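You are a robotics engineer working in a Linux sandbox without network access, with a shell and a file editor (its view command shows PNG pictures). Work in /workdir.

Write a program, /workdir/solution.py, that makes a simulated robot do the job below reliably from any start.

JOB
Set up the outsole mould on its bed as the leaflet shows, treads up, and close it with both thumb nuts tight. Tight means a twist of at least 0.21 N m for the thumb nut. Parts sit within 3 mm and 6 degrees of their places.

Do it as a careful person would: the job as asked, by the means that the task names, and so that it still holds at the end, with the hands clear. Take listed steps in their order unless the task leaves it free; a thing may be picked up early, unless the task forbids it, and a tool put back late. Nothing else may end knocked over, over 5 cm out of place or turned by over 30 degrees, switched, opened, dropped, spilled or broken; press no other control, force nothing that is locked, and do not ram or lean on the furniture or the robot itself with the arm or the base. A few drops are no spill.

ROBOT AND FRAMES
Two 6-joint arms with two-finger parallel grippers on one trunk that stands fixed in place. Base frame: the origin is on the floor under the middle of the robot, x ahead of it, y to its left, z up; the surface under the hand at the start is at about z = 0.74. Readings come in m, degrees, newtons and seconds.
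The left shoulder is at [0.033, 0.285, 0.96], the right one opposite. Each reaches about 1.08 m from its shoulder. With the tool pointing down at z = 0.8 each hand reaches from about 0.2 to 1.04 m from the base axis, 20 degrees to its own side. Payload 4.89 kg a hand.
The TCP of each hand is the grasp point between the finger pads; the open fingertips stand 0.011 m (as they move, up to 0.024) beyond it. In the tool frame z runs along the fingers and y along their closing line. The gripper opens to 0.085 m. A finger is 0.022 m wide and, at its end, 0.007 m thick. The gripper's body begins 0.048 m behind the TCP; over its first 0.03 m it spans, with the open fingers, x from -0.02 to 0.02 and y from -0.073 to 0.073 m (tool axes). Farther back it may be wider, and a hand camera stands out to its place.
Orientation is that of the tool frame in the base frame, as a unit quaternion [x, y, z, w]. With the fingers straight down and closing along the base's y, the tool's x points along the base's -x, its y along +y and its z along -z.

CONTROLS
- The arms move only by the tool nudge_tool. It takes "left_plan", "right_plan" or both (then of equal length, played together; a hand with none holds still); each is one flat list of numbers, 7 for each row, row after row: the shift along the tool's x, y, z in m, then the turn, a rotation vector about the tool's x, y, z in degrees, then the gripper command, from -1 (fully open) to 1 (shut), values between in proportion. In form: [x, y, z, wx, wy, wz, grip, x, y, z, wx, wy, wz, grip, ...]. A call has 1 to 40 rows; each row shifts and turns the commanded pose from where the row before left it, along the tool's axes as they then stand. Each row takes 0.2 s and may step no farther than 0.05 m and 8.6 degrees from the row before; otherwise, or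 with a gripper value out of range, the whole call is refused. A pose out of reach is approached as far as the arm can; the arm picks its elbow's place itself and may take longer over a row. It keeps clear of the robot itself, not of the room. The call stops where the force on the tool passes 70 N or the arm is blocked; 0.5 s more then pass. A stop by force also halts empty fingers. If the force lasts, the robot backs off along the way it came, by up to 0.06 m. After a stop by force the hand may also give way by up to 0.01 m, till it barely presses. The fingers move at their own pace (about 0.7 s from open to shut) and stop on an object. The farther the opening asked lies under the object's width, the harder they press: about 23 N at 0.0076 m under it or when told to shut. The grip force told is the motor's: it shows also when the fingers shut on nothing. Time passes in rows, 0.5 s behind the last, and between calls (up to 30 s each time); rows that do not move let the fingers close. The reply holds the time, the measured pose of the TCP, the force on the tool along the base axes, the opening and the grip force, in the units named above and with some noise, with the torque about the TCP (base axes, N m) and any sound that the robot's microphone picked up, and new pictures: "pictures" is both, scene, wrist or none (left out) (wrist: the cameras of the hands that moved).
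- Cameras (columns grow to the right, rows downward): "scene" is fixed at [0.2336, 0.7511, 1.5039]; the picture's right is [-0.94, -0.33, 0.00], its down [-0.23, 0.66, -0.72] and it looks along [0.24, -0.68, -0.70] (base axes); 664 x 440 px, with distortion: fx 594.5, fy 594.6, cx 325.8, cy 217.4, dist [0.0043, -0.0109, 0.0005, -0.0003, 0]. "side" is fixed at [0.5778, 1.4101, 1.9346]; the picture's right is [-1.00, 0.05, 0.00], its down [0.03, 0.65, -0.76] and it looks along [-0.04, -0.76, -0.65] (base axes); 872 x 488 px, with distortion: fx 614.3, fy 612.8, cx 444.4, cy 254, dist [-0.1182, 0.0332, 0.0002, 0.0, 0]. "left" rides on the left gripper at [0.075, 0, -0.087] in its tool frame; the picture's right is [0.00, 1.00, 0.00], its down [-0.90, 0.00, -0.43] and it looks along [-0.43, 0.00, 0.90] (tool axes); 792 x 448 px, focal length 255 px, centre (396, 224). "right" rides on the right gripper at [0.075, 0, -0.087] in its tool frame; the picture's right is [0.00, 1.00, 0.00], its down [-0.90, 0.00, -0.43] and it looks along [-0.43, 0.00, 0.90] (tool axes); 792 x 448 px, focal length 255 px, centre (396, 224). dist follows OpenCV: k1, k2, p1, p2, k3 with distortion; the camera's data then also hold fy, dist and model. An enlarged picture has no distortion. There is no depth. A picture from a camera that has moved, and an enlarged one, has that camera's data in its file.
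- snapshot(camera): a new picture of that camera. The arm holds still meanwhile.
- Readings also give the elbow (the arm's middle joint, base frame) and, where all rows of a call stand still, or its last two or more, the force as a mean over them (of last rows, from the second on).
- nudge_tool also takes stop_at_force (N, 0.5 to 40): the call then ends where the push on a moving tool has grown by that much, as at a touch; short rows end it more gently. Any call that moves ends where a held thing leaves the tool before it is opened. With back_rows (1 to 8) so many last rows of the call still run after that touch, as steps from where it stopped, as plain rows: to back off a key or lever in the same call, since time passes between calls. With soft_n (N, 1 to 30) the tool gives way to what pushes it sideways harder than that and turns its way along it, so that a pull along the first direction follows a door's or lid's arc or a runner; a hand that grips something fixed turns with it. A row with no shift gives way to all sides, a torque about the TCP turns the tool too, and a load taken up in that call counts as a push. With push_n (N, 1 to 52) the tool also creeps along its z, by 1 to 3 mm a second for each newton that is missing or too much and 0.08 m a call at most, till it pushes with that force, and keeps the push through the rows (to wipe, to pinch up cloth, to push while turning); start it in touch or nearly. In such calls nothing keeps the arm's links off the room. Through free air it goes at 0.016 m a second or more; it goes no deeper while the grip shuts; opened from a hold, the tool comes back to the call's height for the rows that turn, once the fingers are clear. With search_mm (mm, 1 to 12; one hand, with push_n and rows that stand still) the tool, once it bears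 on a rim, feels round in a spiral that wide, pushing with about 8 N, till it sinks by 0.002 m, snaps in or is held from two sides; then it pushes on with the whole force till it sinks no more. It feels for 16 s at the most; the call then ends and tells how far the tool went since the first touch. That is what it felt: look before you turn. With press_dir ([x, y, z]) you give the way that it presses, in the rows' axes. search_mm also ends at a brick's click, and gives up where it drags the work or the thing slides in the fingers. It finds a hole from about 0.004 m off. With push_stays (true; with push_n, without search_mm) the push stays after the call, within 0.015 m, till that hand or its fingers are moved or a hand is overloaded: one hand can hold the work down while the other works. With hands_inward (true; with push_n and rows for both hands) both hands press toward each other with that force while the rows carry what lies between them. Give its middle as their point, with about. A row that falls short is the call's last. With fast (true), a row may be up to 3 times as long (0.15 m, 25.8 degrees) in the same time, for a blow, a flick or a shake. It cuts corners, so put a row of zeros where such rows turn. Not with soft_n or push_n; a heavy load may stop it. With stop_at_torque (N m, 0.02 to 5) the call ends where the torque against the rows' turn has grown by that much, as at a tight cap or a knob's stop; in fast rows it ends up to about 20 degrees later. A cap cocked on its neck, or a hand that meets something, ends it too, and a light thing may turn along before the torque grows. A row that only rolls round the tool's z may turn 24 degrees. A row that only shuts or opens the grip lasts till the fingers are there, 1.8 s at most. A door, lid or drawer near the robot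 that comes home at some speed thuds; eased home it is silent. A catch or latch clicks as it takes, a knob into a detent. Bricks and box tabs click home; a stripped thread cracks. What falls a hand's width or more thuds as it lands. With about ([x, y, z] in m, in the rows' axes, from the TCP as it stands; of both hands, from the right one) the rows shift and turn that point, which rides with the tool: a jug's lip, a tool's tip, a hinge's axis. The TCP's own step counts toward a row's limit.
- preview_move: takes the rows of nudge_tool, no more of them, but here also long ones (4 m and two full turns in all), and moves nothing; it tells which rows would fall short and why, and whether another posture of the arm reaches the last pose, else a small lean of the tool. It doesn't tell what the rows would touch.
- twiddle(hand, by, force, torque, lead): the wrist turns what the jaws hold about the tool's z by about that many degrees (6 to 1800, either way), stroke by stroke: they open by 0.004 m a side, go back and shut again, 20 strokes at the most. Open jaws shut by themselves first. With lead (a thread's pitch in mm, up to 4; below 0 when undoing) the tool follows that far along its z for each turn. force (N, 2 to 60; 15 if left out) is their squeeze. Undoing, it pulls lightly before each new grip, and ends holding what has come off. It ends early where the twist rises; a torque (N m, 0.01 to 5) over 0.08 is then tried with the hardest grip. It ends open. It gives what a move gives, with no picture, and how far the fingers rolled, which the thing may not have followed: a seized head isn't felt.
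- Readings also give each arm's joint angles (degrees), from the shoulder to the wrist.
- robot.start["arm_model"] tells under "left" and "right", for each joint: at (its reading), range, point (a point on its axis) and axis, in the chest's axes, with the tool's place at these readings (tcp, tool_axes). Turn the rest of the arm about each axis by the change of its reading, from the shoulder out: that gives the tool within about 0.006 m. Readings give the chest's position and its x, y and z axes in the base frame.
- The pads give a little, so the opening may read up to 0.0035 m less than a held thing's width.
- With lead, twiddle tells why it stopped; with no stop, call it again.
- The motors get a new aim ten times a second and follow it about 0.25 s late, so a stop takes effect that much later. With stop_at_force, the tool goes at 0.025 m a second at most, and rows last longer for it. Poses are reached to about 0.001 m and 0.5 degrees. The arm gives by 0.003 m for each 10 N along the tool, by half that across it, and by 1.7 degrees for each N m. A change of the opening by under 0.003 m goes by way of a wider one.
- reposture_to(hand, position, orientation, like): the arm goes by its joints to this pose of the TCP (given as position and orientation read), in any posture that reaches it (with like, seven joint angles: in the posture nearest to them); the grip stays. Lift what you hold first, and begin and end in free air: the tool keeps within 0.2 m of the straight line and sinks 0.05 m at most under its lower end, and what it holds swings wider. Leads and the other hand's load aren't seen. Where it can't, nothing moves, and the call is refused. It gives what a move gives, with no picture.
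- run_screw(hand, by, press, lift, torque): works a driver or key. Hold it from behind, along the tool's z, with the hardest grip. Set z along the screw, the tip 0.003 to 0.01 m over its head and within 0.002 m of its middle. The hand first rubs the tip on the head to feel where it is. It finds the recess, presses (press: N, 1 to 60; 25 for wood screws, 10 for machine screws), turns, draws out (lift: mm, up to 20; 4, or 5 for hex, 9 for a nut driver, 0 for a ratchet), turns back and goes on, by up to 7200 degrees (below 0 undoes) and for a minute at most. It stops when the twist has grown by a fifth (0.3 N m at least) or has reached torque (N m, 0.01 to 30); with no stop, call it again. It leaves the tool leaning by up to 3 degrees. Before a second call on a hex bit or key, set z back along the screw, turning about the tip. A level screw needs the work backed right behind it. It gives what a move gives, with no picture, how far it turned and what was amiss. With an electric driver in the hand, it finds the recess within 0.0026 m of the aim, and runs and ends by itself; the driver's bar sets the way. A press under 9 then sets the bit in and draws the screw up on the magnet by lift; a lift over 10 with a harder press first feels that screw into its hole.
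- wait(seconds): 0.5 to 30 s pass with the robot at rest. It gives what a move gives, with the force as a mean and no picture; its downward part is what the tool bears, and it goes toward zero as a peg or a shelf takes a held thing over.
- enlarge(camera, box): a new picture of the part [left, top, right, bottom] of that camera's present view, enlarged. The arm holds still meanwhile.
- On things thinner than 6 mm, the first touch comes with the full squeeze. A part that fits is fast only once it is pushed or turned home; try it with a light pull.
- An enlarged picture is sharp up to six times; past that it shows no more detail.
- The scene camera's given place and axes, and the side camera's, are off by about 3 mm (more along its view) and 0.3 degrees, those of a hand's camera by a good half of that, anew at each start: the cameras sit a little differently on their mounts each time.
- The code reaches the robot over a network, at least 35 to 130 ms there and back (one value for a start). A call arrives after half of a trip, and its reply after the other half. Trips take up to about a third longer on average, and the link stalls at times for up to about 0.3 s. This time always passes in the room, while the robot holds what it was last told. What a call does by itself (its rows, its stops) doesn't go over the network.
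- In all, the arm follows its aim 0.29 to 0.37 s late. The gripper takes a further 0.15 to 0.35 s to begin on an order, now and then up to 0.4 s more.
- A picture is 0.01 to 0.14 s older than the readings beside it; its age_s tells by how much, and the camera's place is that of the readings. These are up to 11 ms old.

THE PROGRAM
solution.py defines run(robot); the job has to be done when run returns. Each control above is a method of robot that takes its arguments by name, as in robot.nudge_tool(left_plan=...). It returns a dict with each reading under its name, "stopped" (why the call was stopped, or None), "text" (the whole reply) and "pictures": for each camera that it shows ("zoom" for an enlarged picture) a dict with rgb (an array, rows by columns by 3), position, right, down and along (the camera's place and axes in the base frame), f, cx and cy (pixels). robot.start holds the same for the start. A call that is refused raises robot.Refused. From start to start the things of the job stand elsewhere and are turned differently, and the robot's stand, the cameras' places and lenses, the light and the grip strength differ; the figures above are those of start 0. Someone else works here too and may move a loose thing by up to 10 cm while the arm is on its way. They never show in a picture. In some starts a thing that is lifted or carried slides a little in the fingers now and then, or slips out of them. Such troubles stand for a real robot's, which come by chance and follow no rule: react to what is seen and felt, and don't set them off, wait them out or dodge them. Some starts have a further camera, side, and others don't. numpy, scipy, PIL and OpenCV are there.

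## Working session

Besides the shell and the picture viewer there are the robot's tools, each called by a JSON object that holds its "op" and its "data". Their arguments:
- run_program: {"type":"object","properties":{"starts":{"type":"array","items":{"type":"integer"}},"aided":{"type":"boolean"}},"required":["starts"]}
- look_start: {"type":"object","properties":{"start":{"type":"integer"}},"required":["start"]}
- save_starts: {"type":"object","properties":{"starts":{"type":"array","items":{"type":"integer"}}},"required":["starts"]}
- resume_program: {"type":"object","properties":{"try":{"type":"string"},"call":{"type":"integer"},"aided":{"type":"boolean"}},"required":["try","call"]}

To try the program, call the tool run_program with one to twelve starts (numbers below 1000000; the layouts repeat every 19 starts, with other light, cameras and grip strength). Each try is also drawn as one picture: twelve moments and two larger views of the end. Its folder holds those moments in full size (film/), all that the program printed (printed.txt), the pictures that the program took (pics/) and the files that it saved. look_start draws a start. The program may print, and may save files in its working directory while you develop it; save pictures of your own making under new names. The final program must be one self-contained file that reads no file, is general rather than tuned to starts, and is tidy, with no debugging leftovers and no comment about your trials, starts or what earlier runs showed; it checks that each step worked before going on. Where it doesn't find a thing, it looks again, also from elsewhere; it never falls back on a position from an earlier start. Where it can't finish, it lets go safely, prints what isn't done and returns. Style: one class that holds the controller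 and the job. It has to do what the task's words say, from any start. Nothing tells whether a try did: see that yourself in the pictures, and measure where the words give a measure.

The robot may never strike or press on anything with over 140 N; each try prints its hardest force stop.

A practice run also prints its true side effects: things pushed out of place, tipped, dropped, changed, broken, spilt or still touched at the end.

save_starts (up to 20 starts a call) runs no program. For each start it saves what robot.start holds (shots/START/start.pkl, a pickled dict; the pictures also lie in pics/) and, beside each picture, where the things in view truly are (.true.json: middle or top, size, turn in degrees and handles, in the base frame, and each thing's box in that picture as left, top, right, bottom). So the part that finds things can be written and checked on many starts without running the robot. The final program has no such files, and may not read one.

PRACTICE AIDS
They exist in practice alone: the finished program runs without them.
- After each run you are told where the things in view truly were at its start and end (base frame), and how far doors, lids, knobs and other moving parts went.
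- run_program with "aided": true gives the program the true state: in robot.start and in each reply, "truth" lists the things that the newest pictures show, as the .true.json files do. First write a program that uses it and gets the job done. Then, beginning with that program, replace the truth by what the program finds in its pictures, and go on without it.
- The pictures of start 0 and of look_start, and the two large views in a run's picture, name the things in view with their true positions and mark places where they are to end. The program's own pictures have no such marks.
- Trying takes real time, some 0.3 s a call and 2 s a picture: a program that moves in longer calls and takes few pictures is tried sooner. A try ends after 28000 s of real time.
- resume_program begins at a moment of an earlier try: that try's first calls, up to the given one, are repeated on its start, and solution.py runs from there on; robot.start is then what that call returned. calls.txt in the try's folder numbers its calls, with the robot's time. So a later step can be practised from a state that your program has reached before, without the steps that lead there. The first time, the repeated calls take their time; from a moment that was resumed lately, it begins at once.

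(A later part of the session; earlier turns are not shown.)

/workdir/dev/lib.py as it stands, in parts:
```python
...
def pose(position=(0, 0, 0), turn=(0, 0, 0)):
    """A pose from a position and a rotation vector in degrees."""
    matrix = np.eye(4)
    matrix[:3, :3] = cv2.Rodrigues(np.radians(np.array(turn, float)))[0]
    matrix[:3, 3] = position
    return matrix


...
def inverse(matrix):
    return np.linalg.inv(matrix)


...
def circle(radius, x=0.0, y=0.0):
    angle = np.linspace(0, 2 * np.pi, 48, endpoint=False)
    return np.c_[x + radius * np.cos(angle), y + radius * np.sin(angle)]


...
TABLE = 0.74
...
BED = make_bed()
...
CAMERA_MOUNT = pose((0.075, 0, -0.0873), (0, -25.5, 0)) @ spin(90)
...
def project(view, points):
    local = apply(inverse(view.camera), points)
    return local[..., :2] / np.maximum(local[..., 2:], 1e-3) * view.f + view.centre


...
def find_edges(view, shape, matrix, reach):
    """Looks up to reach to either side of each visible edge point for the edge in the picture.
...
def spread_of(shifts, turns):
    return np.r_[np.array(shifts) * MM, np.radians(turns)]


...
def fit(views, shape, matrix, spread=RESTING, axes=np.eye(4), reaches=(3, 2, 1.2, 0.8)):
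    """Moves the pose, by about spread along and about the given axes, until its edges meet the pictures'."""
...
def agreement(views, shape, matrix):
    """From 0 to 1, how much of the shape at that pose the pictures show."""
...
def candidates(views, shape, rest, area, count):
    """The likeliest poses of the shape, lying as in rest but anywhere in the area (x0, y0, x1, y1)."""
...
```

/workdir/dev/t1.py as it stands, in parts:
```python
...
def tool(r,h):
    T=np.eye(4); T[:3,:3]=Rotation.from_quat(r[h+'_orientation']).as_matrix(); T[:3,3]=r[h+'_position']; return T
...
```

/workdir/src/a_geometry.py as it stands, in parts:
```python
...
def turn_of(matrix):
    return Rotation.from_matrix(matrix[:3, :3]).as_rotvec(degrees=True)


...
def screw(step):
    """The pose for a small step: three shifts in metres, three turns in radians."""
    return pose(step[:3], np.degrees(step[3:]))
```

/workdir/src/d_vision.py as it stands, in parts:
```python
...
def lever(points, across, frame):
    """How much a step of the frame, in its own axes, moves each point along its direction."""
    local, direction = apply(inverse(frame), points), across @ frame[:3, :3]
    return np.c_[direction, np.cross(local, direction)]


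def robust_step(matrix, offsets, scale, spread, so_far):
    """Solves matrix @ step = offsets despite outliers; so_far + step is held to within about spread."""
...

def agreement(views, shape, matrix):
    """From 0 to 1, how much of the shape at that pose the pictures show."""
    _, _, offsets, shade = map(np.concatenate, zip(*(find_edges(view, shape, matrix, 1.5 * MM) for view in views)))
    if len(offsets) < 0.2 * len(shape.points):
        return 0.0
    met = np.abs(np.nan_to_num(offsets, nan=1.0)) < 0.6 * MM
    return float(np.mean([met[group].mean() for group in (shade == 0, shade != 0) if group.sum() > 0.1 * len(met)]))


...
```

View /workdir/start0/pics/000_scene.png

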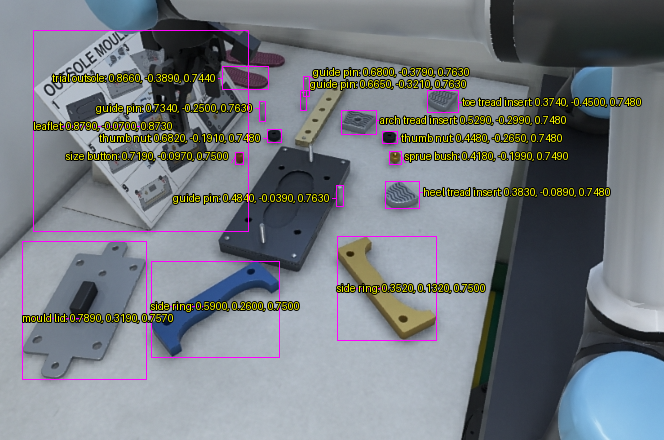

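View /workdir/start0/pics/000_side.png

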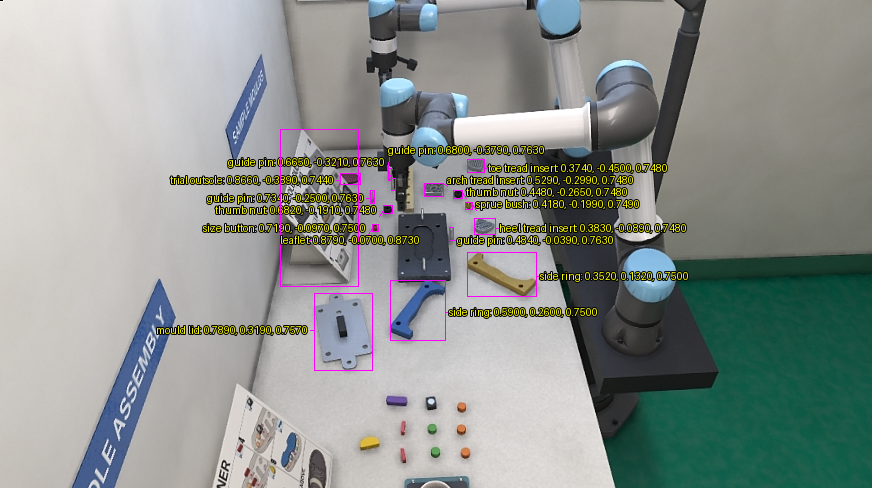

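```bash
cd /workdir && cat shots/0/pics/*scene*.true.json | head -80; ls shots/0/pics shots/1/pics; tail -30 runs/006_start0/printed.txt; head -20 runs/006_start0/calls.txt; ls runs/00*/
```

```text
{"time_s": 0.0, "things": [{"name": "heel tread insert", "centre": [0.383, -0.089, 0.748], "size": [0.052, 0.057, 0.016], "yaw": -128.0, "tilt": 0, "foot_top_z": [0.74, 0.756], "box": [385, 181, 419, 208]}, {"name": "arch tread insert", "centre": [0.529, -0.299, 0.748], "size": [0.055, 0.067, 0.016], "yaw": -95.0, "tilt": 0, "foot_top_z": [0.74, 0.756], "box": [341, 110, 376, 134]}, {"name": "toe tread insert", "centre": [0.374, -0.45, 0.748], "size": [0.055, 0.068, 0.016], "yaw": -14.0, "tilt": 0, "foot_top_z": [0.74, 0.756], "box": [427, 90, 458, 112]}, {"name": "size button", "centre": [0.719, -0.097, 0.75], "size": [0.015, 0.015, 0.019], "yaw": 171.0, "tilt": 0, "foot_top_z": [0.74, 0.759], "box": [235, 152, 243, 164]}, {"name": "guide pin", "centre": [0.484, -0.039, 0.763], "size": [0.012, 0.012, 0.046], "yaw": 42.0, "tilt": 0, "foot_top_z": [0.74, 0.786], "box": [336, 185, 343, 206]}, {"name": "guide pin", "centre": [0.665, -0.321, 0.763], "size": [0.012, 0.012, 0.046], "yaw": 28.0, "tilt": 0, "foot_top_z": [0.74, 0.786], "box": [300, 90, 306, 110]}, {"name": "guide pin", "centre": [0.68, -0.379, 0.763], "size": [0.012, 0.012, 0.046], "yaw": 44.0, "tilt": 0, "foot_top_z": [0.74, 0.786], "box": [303, 76, 309, 96]}, {"name": "guide pin", "centre": [0.734, -0.25, 0.763], "size": [0.012, 0.012, 0.046], "yaw": -146.0, "tilt": 0, "foot_top_z": [0.74, 0.786], "box": [259, 101, 265, 121]}, {"name": "side ring", "centre": [0.352, 0.132, 0.75], "size": [0.2, 0.062, 0.02], "yaw": 139.0, "tilt": 0, "foot_top_z": [0.74, 0.76], "box": [337, 236, 436, 340]}, {"name": "side ring", "centre":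 [0.59, 0.26, 0.75], "size": [0.2, 0.062, 0.02], "yaw": -120.0, "tilt": 0, "foot_top_z": [0.74, 0.76], "box": [151, 261, 279, 357]}, {"name": "mould lid", "centre": [0.789, 0.319, 0.757], "size": [0.272, 0.124, 0.033], "yaw": 103.0, "tilt": 0, "foot_top_z": [0.74, 0.773], "box": [22, 241, 146, 379]}, {"name": "sprue bush", "centre": [0.418, -0.199, 0.749], "size": [0.022, 0.022, 0.019], "yaw": 7.0, "tilt": 0, "foot_top_z": [0.74, 0.759], "box": [389, 151, 401, 164]}, {"name": "thumb nut", "centre": [0.682, -0.191, 0.748], "size": [0.03, 0.029, 0.016], "yaw": -12.0, "tilt": 0, "foot_top_z": [0.74, 0.756], "box": [267, 129, 281, 142]}, {"name": "thumb nut", "centre": [0.448, -0.265, 0.748], "size": [0.03, 0.029, 0.016], "yaw": 47.0, "tilt": 0, "foot_top_z": [0.74, 0.756], "box": [382, 131, 397, 143]}, {"name": "trial outsole", "centre": [0.866, -0.389, 0.744], "size": [0.165, 0.069, 0.009], "yaw": -4.0, "tilt": 0, "foot_top_z": [0.74, 0.749], "box": [222, 66, 268, 89]}, {"name": "leaflet", "centre": [0.879, -0.07, 0.873], "size": [0.42, 0.193, 0.265], "yaw": -90.0, "tilt": 0, "foot_top_z": [0.74, 1.005], "box": [33, 30, 248, 231]}]}shots/0/pics:
000_left.json
000_left.png
000_left.true.json
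000_right.json
000_right.png
000_right.true.json
000_scene.json
000_scene.png
000_scene.true.json
000_side.json
000_side.png
000_side.true.json

shots/1/pics:
000_left.json
000_left.png
000_left.true.json
000_right.json
000_right.png
000_right.true.json
000_scene.json
000_scene.png
000_scene.true.json
000_side.json
000_side.png
000_side.true.json
    [0.4498, 0.36, 0.751] [0.2, 0.9, 0.7]
-0.5 0.064 [0.4494, 0.3598, 0.7579] [-0.3, -0.7, 0.7] stopped in row 20 (left hand): the force on the tool changed by as much as was asked; the commanded pose now lies on the row's line, as far along as the tool got 156.5
    [0.4494, 0.3598, 0.7579] [0.9, -0.8, 0.4]
0 0.0427 [0.4505, 0.3602, 0.762] [-0.2, 0.1, -0.4] stopped in row 16 (left hand): the force on the tool changed by as much as was asked; the commanded pose now lies on the row's line, as far along as the tool got 164.3
    [0.4505, 0.3602, 0.762] [-0.3, 0.6, 1.0]
0.5 0.0207 [0.4491, 0.36, 0.7642] [0.5, 0.0, -0.8] stopped in row 13 (left hand): the force on the tool changed by as much as was asked; the commanded pose now lies on the row's line, as far along as the tool got 171.7
    [0.4491, 0.36, 0.7642] [0.0, -0.1, -0.2]
1 0.0 [0.4504, 0.36, 0.7639] [-0.5, 0.5, 0.1] stopped in row 13 (left hand): the force on the tool changed by as much as was asked; the commanded pose now lies on the row's line, as far along as the tool got 179.1
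    [0.4504, 0.36, 0.7639] [0.1, -0.4, -0.1]
time_s: 180.2
left_position: [0.4504, 0.36, 0.7639]
left_orientation: [-0.001, 1.0, 0.0, -0.002]
left_contact_force: [0.1, -0.4, -0.1]
left_mean force: [-0.1, -0.15, 0.28]
left_torque: [0.02, 0.02, 0.02]
left_width: 0.0
left_gripper_force: 19.0
left_joint angles: [-11.1, 16.5, 0.0, 140.7, 157.0, 90.0, -11.0]
left_elbow: [0.1807, 0.4392, 1.3676]
right_position: [0.5501, -0.3003, 0.9506]
right_orientation: [-0.002, 1.0, -0.002, 0.0]
right_contact_force: [-0.4, -0.7, -0.1]
right_mean force: [0.25, -0.01, -0.22]
right_torque: [-0.02, -0.03, 0.03]
right_width: 0.0854
right_gripper_force: 0.1
right_joint angles: [-1.6, 5.9, 0.0, 113.1, 119.1, 90.2, -1.8]
right_elbow: [0.1037, -0.4128, 1.3839]
chest position: [0.0, 0.0, 0.9599]
chest axes: [[1.0, 0.0, 0.0], [0.0, 1.0, 0.0], [0.0, 0.0, 1.0]]
1 2.2 s nudge_tool
2 4.5 s nudge_tool
3 5.9 s nudge_tool
4 6.0 s enlarge
5 6.0 s enlarge
6 8.3 s nudge_tool
7 9.8 s nudge_tool
8 9.8 s enlarge
9 9.9 s enlarge
10 12.2 s nudge_tool
11 13.6 s nudge_tool
12 13.7 s enlarge
13 13.8 s enlarge
14 16.6 s nudge_tool
15 18.1 s nudge_tool
16 18.2 s enlarge
17 18.2 s enlarge
18 21.1 s nudge_tool
19 22.6 s nudge_tool
20 22.6 s enlarge
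runs/002_start0/:
calls.txt
film
film.png
pics
printed.txt
solution.py

runs/003_start0/:
calls.txt
film
film.png
pics
printed.txt
solution.py

runs/004_start0/:
calls.txt
close.pkl
film
film.png
pics
printed.txt
solution.py

runs/005_start0/:
calls.txt
film
film.png
pics
printed.txt
solution.py

runs/006_start0/:
calls.txt
close.pkl
film
film.png
pics
printed.txt
solution.py
```

```bash
cd /workdir && ls runs/00*/pics | head -120; ls /tmp/*.png 2>/dev/null | head -50; python3 - <<'E'
import json,glob
for s in range(19):
    T={}
    for f in sorted(glob.glob(f'shots/{s}/pics/*.true.json')):
        for t in json.load(open(f))['things']:
            T[(t['name'],tuple(t['centre']))]=t
    print(s,len(T),sorted(set(k[0] for k in T))  if s==0 else '', [ (k[0],k[1],T[k]['yaw']) for k in T if k[0] in('leaflet','trial outsole')], [k[0] for k in T if T[k]['tilt']>0])
E
```

```text
runs/002_start0/pics:
000_left.json
000_left.png
000_right.json
000_right.png
000_scene.json
000_scene.png
000_side.json
000_side.png
002_right.json
002_right.png
002_scene.json
002_scene.png
003_zoom.json
003_zoom.png
004_zoom.json
004_zoom.png
005_zoom.json
005_zoom.png
006_zoom.json
006_zoom.png
007_zoom.json
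007_zoom.png
008_right.json
008_right.png
008_scene.json
008_scene.png
009_zoom.json
009_zoom.png
010_zoom.json
010_zoom.png

runs/003_start0/pics:
000_left.json
000_left.png
000_right.json
000_right.png
000_scene.json
000_scene.png
000_side.json
000_side.png
005_right.json
005_right.png
006_zoom.json
006_zoom.png
007_zoom.json
007_zoom.png
008_zoom.json
008_zoom.png
009_zoom.json
009_zoom.png
010_zoom.json
010_zoom.png
011_zoom.json
011_zoom.png
012_zoom.json
012_zoom.png
013_zoom.json
013_zoom.png
014_zoom.json
014_zoom.png
015_zoom.json
015_zoom.png
016_zoom.json
016_zoom.png
017_zoom.json
017_zoom.png

runs/004_start0/pics:
000_left.json
000_left.png
000_right.json
000_right.png
000_scene.json
000_scene.png
000_side.json
000_side.png
005_right.json
005_right.png
006_zoom.json
006_zoom.png
009_right.json
009_right.png
010_zoom.json
010_zoom.png
014_right.json
014_right.png
015_zoom.json
015_zoom.png
018_right.json
018_right.png
019_zoom.json
019_zoom.png
023_right.json
023_right.png
024_zoom.json
024_zoom.png
027_right.json
027_right.png
028_zoom.json
028_zoom.png
032_right.json
032_right.png
033_zoom.json
033_zoom.png
036_right.json
036_right.png
037_zoom.json
037_zoom.png
041_right.json
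041_right.png
042_zoom.json
042_zoom.png
045_right.json
045_right.png
046_zoom.json
046_zoom.png
050_right.json
050_right.png
051_zoom.json
/tmp/a.png
/tmp/b.png
/tmp/c.png
/tmp/d.png
/tmp/e.png
/tmp/leaf0.png
/tmp/leaf1.png
/tmp/leaf2.png
/tmp/m_scene0.png
/tmp/m_scene1.png
0 16 ['arch tread insert', 'guide pin', 'heel tread insert', 'leaflet', 'mould lid', 'side ring', 'size button', 'sprue bush', 'thumb nut', 'toe tread insert', 'trial outsole'] [('trial outsole', (0.866, -0.389, 0.744), -4.0), ('leaflet', (0.879, -0.07, 0.873), -90.0)] []
1 14  [] []
2 15  [('trial outsole', (0.916, -0.389, 0.744), -4.0)] []
3 14  [] []
4 14  [] []
5 14  [] []
6 16  [] []
7 14  [] []
8 15  [('leaflet', (0.879, -0.08, 0.873), -89.0)] []
9 14  [] []
10 14  [] []
11 15  [('leaflet', (0.865, -0.06, 0.873), -90.0)] []
12 14  [] []
13 16  [('trial outsole', (0.866, -0.389, 0.744), -4.0), ('trial outsole', (0.866, -0.489, 0.744), 5.0)] []
14 14  [] []
15 16  [('leaflet', (0.879, -0.07, 0.873), -90.0), ('trial outsole', (0.865, -0.389, 0.744), -4.0)] []
16 14  [] []
17 16  [('trial outsole', (0.865, -0.439, 0.744), -4.0), ('trial outsole', (0.865, -0.539, 0.744), 5.0)] ['guide pin']
18 16  [('trial outsole', (0.916, -0.439, 0.744), -4.0), ('trial outsole', (0.916, -0.539, 0.744), 5.0)] []
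```

```bash
cd /workdir && python3 - <<'E'
import json,glob
import numpy as np, cv2
tiles=[]
for s in range(19):
    T={}
    for f in sorted(glob.glob(f'shots/{s}/pics/*.true.json')):
        for t in json.load(open(f))['things']:
            T[(t['name'],tuple(t['centre']))]=t
    im=np.full((260,400,3),255,np.uint8)
    def P(x,y): return (int(200-y*300),int(350-x*300))
    for x in np.arange(0.3,1.11,0.1): cv2.line(im,P(x,-.66),P(x,.66),(235,235,235),1)
    for y in np.arange(-0.6,0.61,0.1): cv2.line(im,P(0.3,y),P(1.1,y),(235,235,235),1)
    for k,t in T.items():
        c=t['centre'];a=np.radians(t['yaw']);sx,sy=t['size'][:2]
        col={'guide pin':(0,0,255),'thumb nut':(0,0,0),'sprue bush':(0,200,200),'size button':(0,120,255),'side ring':(255,0,0),'mould lid':(120,120,120),'leaflet':(0,180,0),'trial outsole':(180,0,180)}.get(k[0],(160,100,0))
        pts=[P(c[0]+u*np.cos(a)-v*np.sin(a),c[1]+u*np.sin(a)+v*np.cos(a)) for u,v in((sx/2,sy/2),(-sx/2,sy/2),(-sx/2,-sy/2),(sx/2,-sy/2))]
        cv2.polylines(im,[np.array(pts)],True,col,1)
    cv2.putText(im,str(s),(4,14),0,0.5,(0,0,0))
    cv2.rectangle(im,(0,0),(399,259),(0,0,0),1)
    tiles.append(im)
tiles.append(tiles[0]*0+255)
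cv2.imwrite('/tmp/a.png',np.vstack([np.hstack(tiles[i:i+4]) for i in range(0,20,4)]))
E
```

```text
(no output)
```

View /tmp/a.png

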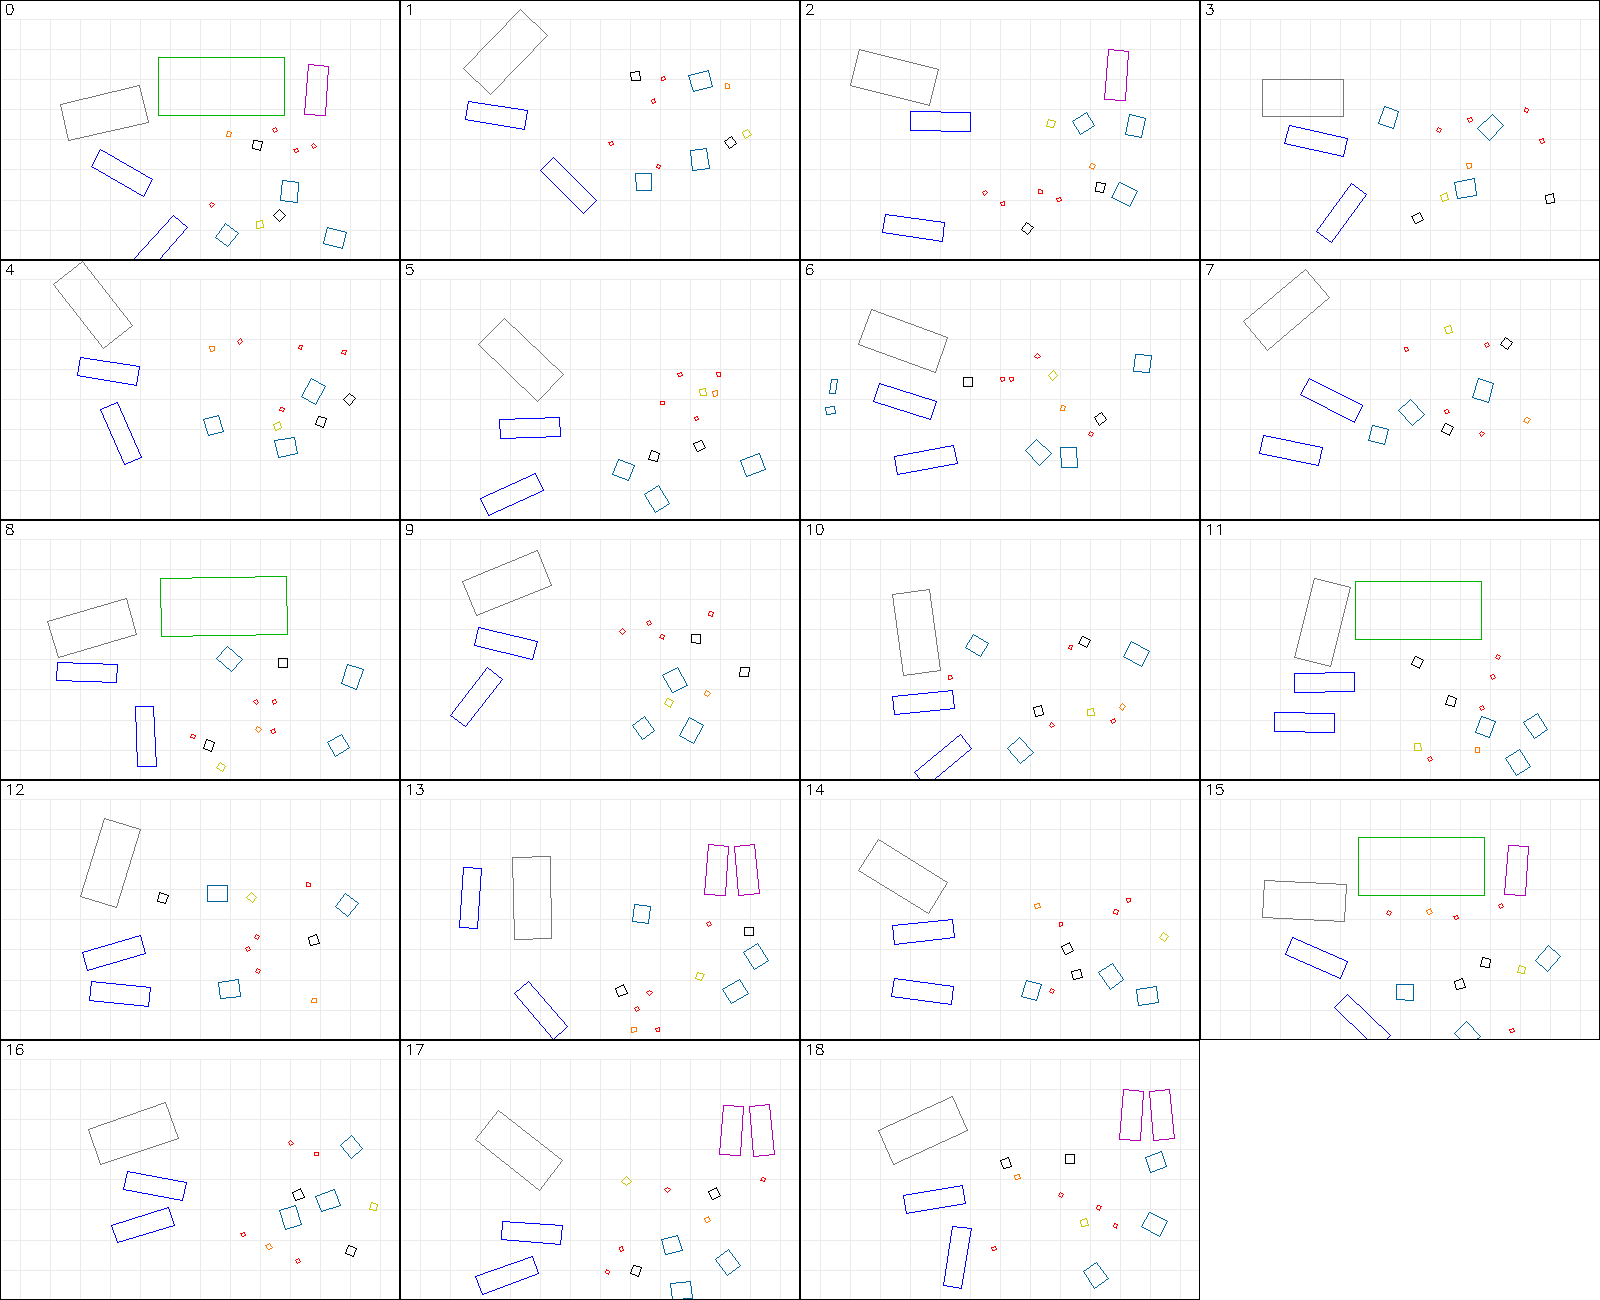

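View /tmp/leaf0.png

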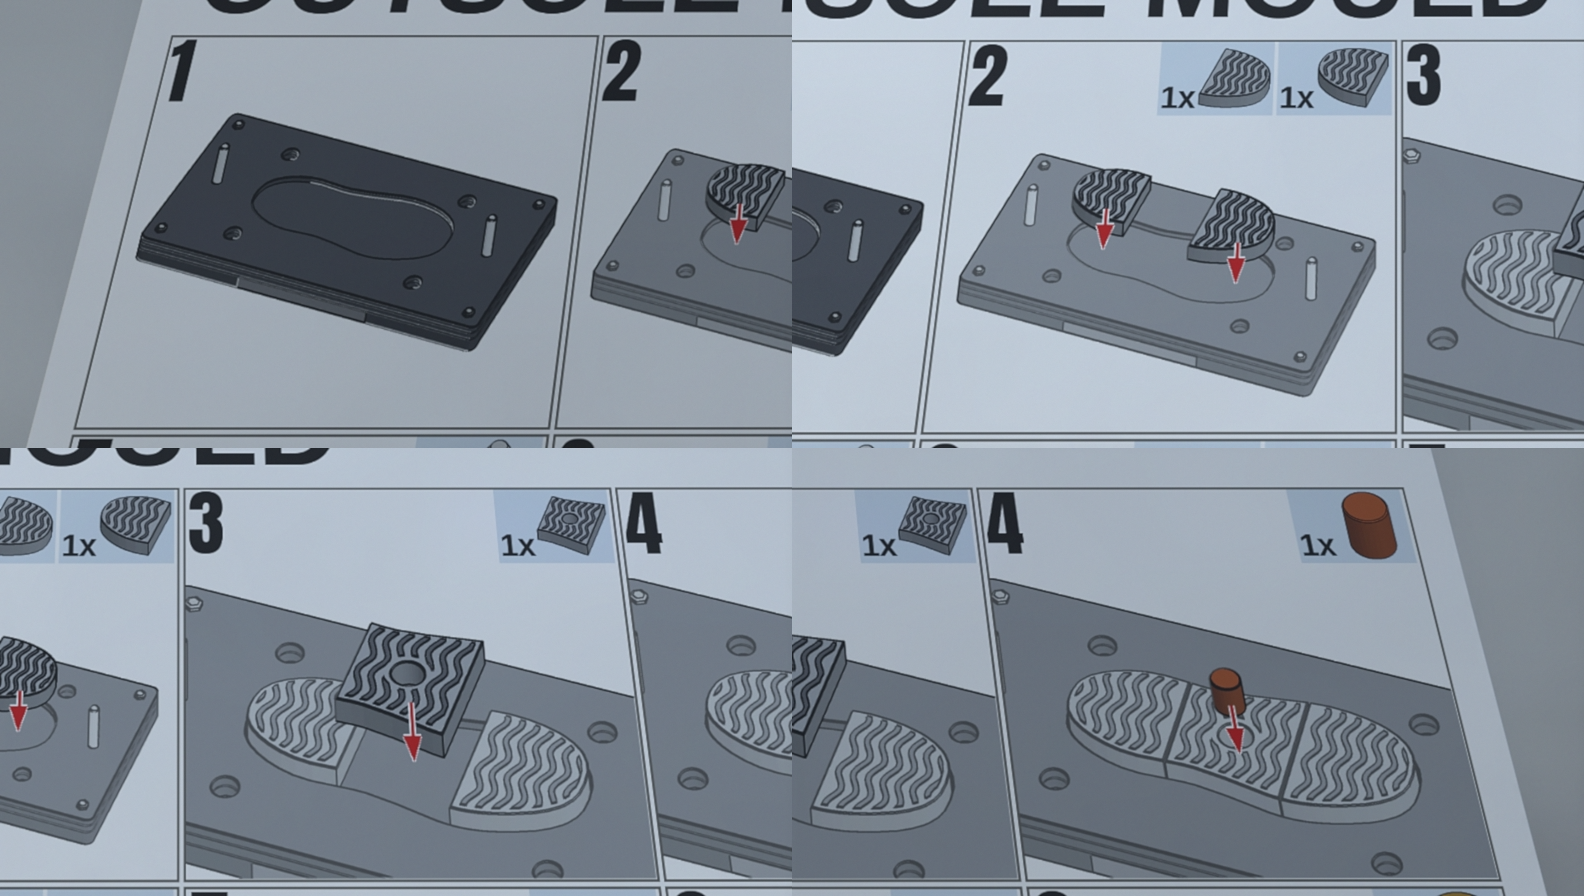

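```bash
cd /workdir && cat > dev/mk.sh <<'E'
#!/bin/bash
cd /workdir && cat src/[a-d]_*.py > dev/lib.py
E
chmod +x dev/mk.sh; dev/mk.sh; cat > dev/util.py <<'E'
from lib import *
import pickle, time, json, glob
def mkview(p, tool=None, opening=0.085, err=np.eye(4)):
    cam=np.eye(4); cam[:3,:3]=np.c_[p['right'],p['down'],p['along']]; cam[:3,3]=p['position']
    u,_,vt=np.linalg.svd(cam[:3,:3]); cam[:3,:3]=u@vt
    t=cam@inverse(CAMERA_MOUNT)
    if tool is not None: t[:3,3]=tool
    return Record(rgb=p['rgb'],f=p['f'],centre=np.array([p['cx'],p['cy']])-0.5,camera=t@CAMERA_MOUNT@err,tool=t,opening=opening,blurred={})
def truth(s):
    T={}
    for f in sorted(glob.glob(f'/workdir/shots/{s}/pics/*.true.json')):
        for t in json.load(open(f))['things']: T[(t['name'],tuple(t['centre']))]=t
    return list(T.values())
def yaw(m): return np.degrees(np.arctan2(m[1,0],m[0,0]))
def draw(view, items, scale=1, reach=1.5e-3):
    im=cv2.resize(view.rgb[...,::-1].copy(),None,fx=scale,fy=scale,interpolation=cv2.INTER_CUBIC)
    for shape,m in items:
        p,a,o,sh=find_edges(view,shape,m,reach)
        for q,oo in zip(project(view,p),o):
            c=(0,0,255) if not np.isfinite(oo) else (0,255,0) if abs(oo)<0.6e-3 else (0,255,255)
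            cv2.circle(im,tuple(np.round((q+0.5)*scale-0.5).astype(int)),1,c,-1)
    return im
E
cat > dev/t2.py <<'E'
from util import *
for s in range(19):
    st=pickle.load(open(f'/workdir/shots/{s}/start.pkl','rb'))
    P=st['pictures']
    views=[mkview(P[h],st[h+'_position']) for h in('left','right')]
    t=time.time()
    c=candidates(views,BED,pose((0,0,TABLE)),(0.4,-0.3,0.95,0.3),3)
    t1=time.time()-t
    out=[]
    for m in c:
        m=fit(views,BED,m,spread_of((20,20,5),(0.01,0.01,30)),reaches=(6,4,3,2,1.2))
        out.append((round(agreement(views,BED,m),2),np.round(m[:3,3],3).tolist(),round(yaw(m),1)))
    print(s,[ (round(P[h]['f']),P[h]['cx'],P[h]['rgb'].shape[:2],'dist' in P[h]) for h in('left','right')],np.round(st['left_position'],2),np.round(st['right_position'],2),round(t1,1),out)
E
cd dev && python3 t2.py
```

```text
0 [(255, 396.0, (448, 792), False), (255, 396.0, (448, 792), False)] [0.62 0.17 1.06] [ 0.67 -0.32  1.09] 1.4 [(0.38, [0.568, -0.0, 0.742], np.float64(-90.2)), (0.18, [0.568, 0.157, 0.742], np.float64(-90.2)), (0.18, [0.562, 0.275, 0.74], np.float64(-120.1))]
1 [(255, 396.0, (448, 792), False), (255, 396.0, (448, 792), False)] [0.55 0.1  1.05] [ 0.51 -0.34  1.05] 1.4 [(0.44, [0.767, -0.001, 0.744], np.float64(-89.9)), (0.11, [0.523, 0.125, 0.742], np.float64(45.2)), (0.11, [0.733, -0.001, 0.745], np.float64(-89.8))]
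2 [(255, 396.0, (448, 792), False), (255, 396.0, (448, 792), False)] [0.53 0.17 1.02] [ 0.56 -0.39  1.02] 1.4 [(0.48, [0.62, 0.001, 0.739], np.float64(-90.1)), (0.19, [0.614, 0.014, 0.749], np.float64(90.1)), (0.11, [0.616, 0.063, 0.739], np.float64(-90.3))]
3 [(255, 396.0, (448, 792), False), (255, 396.0, (448, 792), False)] [0.53 0.19 1.1 ] [ 0.55 -0.3   1.07] 1.4 [(0.45, [0.62, -0.0, 0.737], np.float64(-90.0)), (0.27, [0.613, 0.015, 0.75], np.float64(-90.0)), (0.22, [0.439, 0.171, 0.731], np.float64(143.8))]
4 [(255, 396.0, (448, 792), False), (255, 396.0, (448, 792), False)] [0.53 0.19 1.03] [ 0.5  -0.34  1.08] 1.4 [(0.17, [0.769, -0.001, 0.739], np.float64(-90.5)), (0.14, [0.601, 0.236, 0.732], np.float64(-155.7)), (0.13, [0.822, -0.082, 0.743], np.float64(0.3))]
5 [(255, 396.0, (448, 792), False), (255, 396.0, (448, 792), False)] [0.54 0.13 1.07] [ 0.48 -0.43  1.03] 1.4 [(0.39, [0.619, -0.049, 0.738], np.float64(-89.8)), (0.11, [0.618, 0.106, 0.738], np.float64(90.4)), (0.19, [0.613, 0.012, 0.745], np.float64(-90.0))]
6 [(255, 396.0, (448, 792), False), (255, 396.0, (448, 792), False)] [0.63 0.25 1.02] [ 0.62 -0.32  1.04] 1.4 [(0.37, [0.67, 0.001, 0.738], np.float64(-90.1)), (0.1, [0.668, 0.019, 0.744], np.float64(-89.4)), (0.08, [0.67, -0.156, 0.738], np.float64(90.6))]
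7 [(255, 396.0, (448, 792), False), (255, 396.0, (448, 792), False)] [0.69 0.19 1.01] [ 0.66 -0.41  1.1 ] 1.3 [(0.32, [0.769, -0.003, 0.739], np.float64(-89.9)), (0.07, [0.76, -0.234, 0.746], np.float64(-92.9)), (0.13, [0.674, 0.24, 0.741], np.float64(-117.4))]
8 [(255, 396.0, (448, 792), False), (255, 396.0, (448, 792), False)] [0.64 0.15 1.04] [ 0.47 -0.31  1.1 ] 1.4 [(0.51, [0.573, 0.002, 0.737], np.float64(-89.9)), (0.16, [0.573, -0.155, 0.736], np.float64(-90.1)), (0.15, [0.848, -0.009, 0.727], np.float64(-89.4))]
9 [(255, 396.0, (448, 792), False), (255, 396.0, (448, 792), False)] [0.62 0.11 1.05] [ 0.58 -0.37  1.07] 1.4 [(0.48, [0.669, 0.0, 0.737], np.float64(-90.0)), (0.23, [0.665, 0.011, 0.744], np.float64(-90.0)), (0.16, [0.669, 0.062, 0.738], np.float64(89.8))]
10 [(255, 396.0, (448, 792), False), (255, 396.0, (448, 792), False)] [0.61 0.2  1.06] [ 0.51 -0.22  1.08] 1.4 [(0.35, [0.62, -0.005, 0.736], np.float64(-90.2)), (0.14, [0.619, 0.012, 0.738], np.float64(-90.1)), (0.11, [0.527, 0.252, 0.735], np.float64(-83.8))]
11 [(255, 396.0, (448, 792), False), (255, 396.0, (448, 792), False)] [0.56 0.07 1.07] [ 0.47 -0.3   1.1 ] 1.4 [(0.48, [0.571, 0.002, 0.74], np.float64(-89.9)), (0.16, [0.524, 0.32, 0.735], np.float64(-90.8)), (0.11, [0.57, -0.155, 0.739], np.float64(89.3))]
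12 [(255, 396.0, (448, 792), False), (255, 396.0, (448, 792), False)] [0.54 0.15 1.05] [ 0.55 -0.35  1.11] 1.4 [(0.29, [0.669, 0.002, 0.739], np.float64(-90.2)), (0.2, [0.424, 0.272, 0.735], np.float64(83.6)), (0.1, [0.663, 0.062, 0.741], np.float64(-90.2))]
13 [(255, 396.0, (448, 792), False), (255, 396.0, (448, 792), False)] [0.54 0.16 1.04] [ 0.64 -0.37  1.11] 1.3 [(0.26, [0.571, 0.0, 0.736], np.float64(-89.9)), (0.17, [0.571, 0.008, 0.733], np.float64(-90.2)), (0.18, [0.57, -0.017, 0.733], np.float64(-90.1))]
14 [(255, 396.0, (448, 792), False), (255, 396.0, (448, 792), False)] [0.58 0.16 1.07] [ 0.57 -0.46  1.1 ] 1.4 [(0.47, [0.62, -0.05, 0.738], np.float64(-90.0)), (0.28, [0.432, 0.262, 0.734], np.float64(82.1)), (0.23, [0.618, -0.035, 0.742], np.float64(-90.0))]
15 [(255, 396.0, (448, 792), False), (255, 396.0, (448, 792), False)] [0.52 0.2  1.04] [ 0.56 -0.28  1.03] 1.4 [(0.39, [0.571, -0.001, 0.737], np.float64(-89.9)), (0.23, [0.57, 0.013, 0.744], np.float64(-90.2)), (0.11, [0.571, 0.155, 0.739], np.float64(-90.6))]
16 [(255, 396.0, (448, 792), False), (255, 396.0, (448, 792), False)] [0.56 0.02 1.08] [ 0.59 -0.47  1.08] 1.3 [(0.42, [0.668, -0.103, 0.741], np.float64(-89.9)), (0.18, [0.519, 0.177, 0.737], np.float64(106.7)), (0.16, [0.663, -0.118, 0.748], np.float64(90.0))]
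17 [(255, 396.0, (448, 792), False), (255, 396.0, (448, 792), False)] [0.56 0.06 1.07] [ 0.64 -0.43  1.07] 1.5 [(0.43, [0.568, -0.047, 0.738], np.float64(-90.0)), (0.16, [0.568, 0.109, 0.739], np.float64(90.2)), (0.19, [0.568, 0.015, 0.739], np.float64(90.0))]
18 [(255, 396.0, (448, 792), False), (255, 396.0, (448, 792), False)] [0.55 0.1  1.06] [ 0.6  -0.46  1.  ] 1.3 [(0.35, [0.622, -0.052, 0.74], np.float64(-90.3)), (0.17, [0.608, 0.213, 0.735], np.float64(-80.8)), (0.1, [0.62, -0.209, 0.74], np.float64(89.0))]
```

```bash
cd /workdir && python3 - <<'E'
import re
s=open('src/d_vision.py').read()
new='''def calibrate(views, bed):
    """The pose of the bed, and the place of each camera on its hand, that fit all these views of the bed."""
    mounts, moved = dict.fromkeys(SIDE, CAMERA_MOUNT), np.zeros(18)
    spread = np.r_[spread_of((20, 20, 5), (0.01, 0.01, 10)), np.tile(spread_of((2, 2, 4), (0.3, 0.3, 0.3)), 2)]
    for reach in np.array((6, 4, 3, 2, 1.2, 0.8, 0.8)) * MM:
        rows, offsets = [], []
        for view in views:
            view.camera = view.tool @ mounts[view.hand]
            points, across, offset, _ = find_edges(view, BED, bed, reach)
            levers = [lever(points, across, bed)]
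            levers += [-lever(points, across, view.camera) * (hand == view.hand) for hand in SIDE]
            rows.append(np.hstack(levers)[np.isfinite(offset)])
            offsets.append(offset[np.isfinite(offset)])
        step = robust_step(np.vstack(rows), np.concatenate(offsets), reach / 4, spread, moved)
        bed, moved = bed @ screw(step[:6]), moved + step
        mounts = {hand: mounts[hand] @ screw(own) for hand, own in zip(SIDE, step[6:].reshape(2, 6))}
    return bed, mounts


def agreement('''
s=s.replace('def agreement(',new,1)
open('src/d_vision.py','w').write(s)
E
dev/mk.sh; cat > dev/t3.py <<'E'
from util import *
np.set_printoptions(precision=2,suppress=True,linewidth=200)
L=pickle.load(open('/workdir/runs/006_start0/close.pkl','rb'))
V=[]
for n,h,z,p,r in L:
    if n=='bed':
        v=mkview(z,r[h+'_position']); v.hand=h; V.append(v)
def show(views):
    t=time.time()
    bed,m=calibrate(views,pose((0.568,0,0.742),(0,0,-90.2)))
    print(len(views),bed[:3,3]*1e3,round(yaw(bed),2),*[np.r_[(inverse(CAMERA_MOUNT)@m[h])[:3,3]*1e3,turn_of(inverse(CAMERA_MOUNT)@m[h])] for h in m],round(time.time()-t,1), round(agreement(views,BED,bed),2))
    return bed,m
bed,m=show(V)
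print(np.load('xb.npy'))
for idx in ((0,1,2,3),(0,1,3,4),(0,1,7),(1,3,4,5),(0,4,5,6,7)):
    show([v for k,v in enumerate(V) if (k%16)//2 in idx])
for v in V: v.camera=v.tool@m[v.hand]
cv2.imwrite('/tmp/a.png',np.vstack([np.hstack([draw(V[k],[(BED,bed)]) for k in ks]) for ks in((0,3),(6,21))]))
pickle.dump((bed,m),open('cal0.pkl','wb'))
E
cd dev && python3 t3.py
```

```text
32 [570.16   0.47 739.51] -89.88 [-0.82 -0.76  5.32 -0.1   0.07 -0.17] [-0.23  1.33  3.15  0.04  0.16 -0.03] 0.9 0.94
[570.13   0.49 -89.88 764.59 144.86  74.99  78.    46.97   6.79 117.87  40.57   3.03  -0.21   1.46   3.2    0.07   0.16  -0.02  -0.9   -0.71   5.22  -0.11   0.09  -0.16  -0.07   0.1   -0.19]
16 [570.25   0.47 739.42] -90.04 [-0.59 -0.52  5.42 -0.05 -0.02 -0.04] [ 0.26  0.51  3.01 -0.13  0.06  0.09] 0.1 0.94
16 [570.05   0.5  739.44] -90.02 [-0.32 -0.91  5.16 -0.11 -0.04 -0.06] [ 0.05  0.77  2.98 -0.04  0.08  0.07] 0.1 0.95
12 [570.16   0.41 739.51] -89.83 [-0.72 -0.68  5.2  -0.09  0.06 -0.24] [-0.05  1.26  3.34  0.05  0.13 -0.1 ] 0.1 0.93
16 [570.16   0.44 739.53] -89.97 [-0.56 -0.54  5.28 -0.07  0.   -0.09] [-0.03  1.4   3.04  0.05  0.1   0.04] 0.2 0.94
20 [570.17   0.46 739.62] -89.83 [-0.96 -0.8   5.21 -0.12  0.11 -0.21] [-0.29  1.72  3.16  0.12  0.18 -0.08] 0.2 0.96
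```

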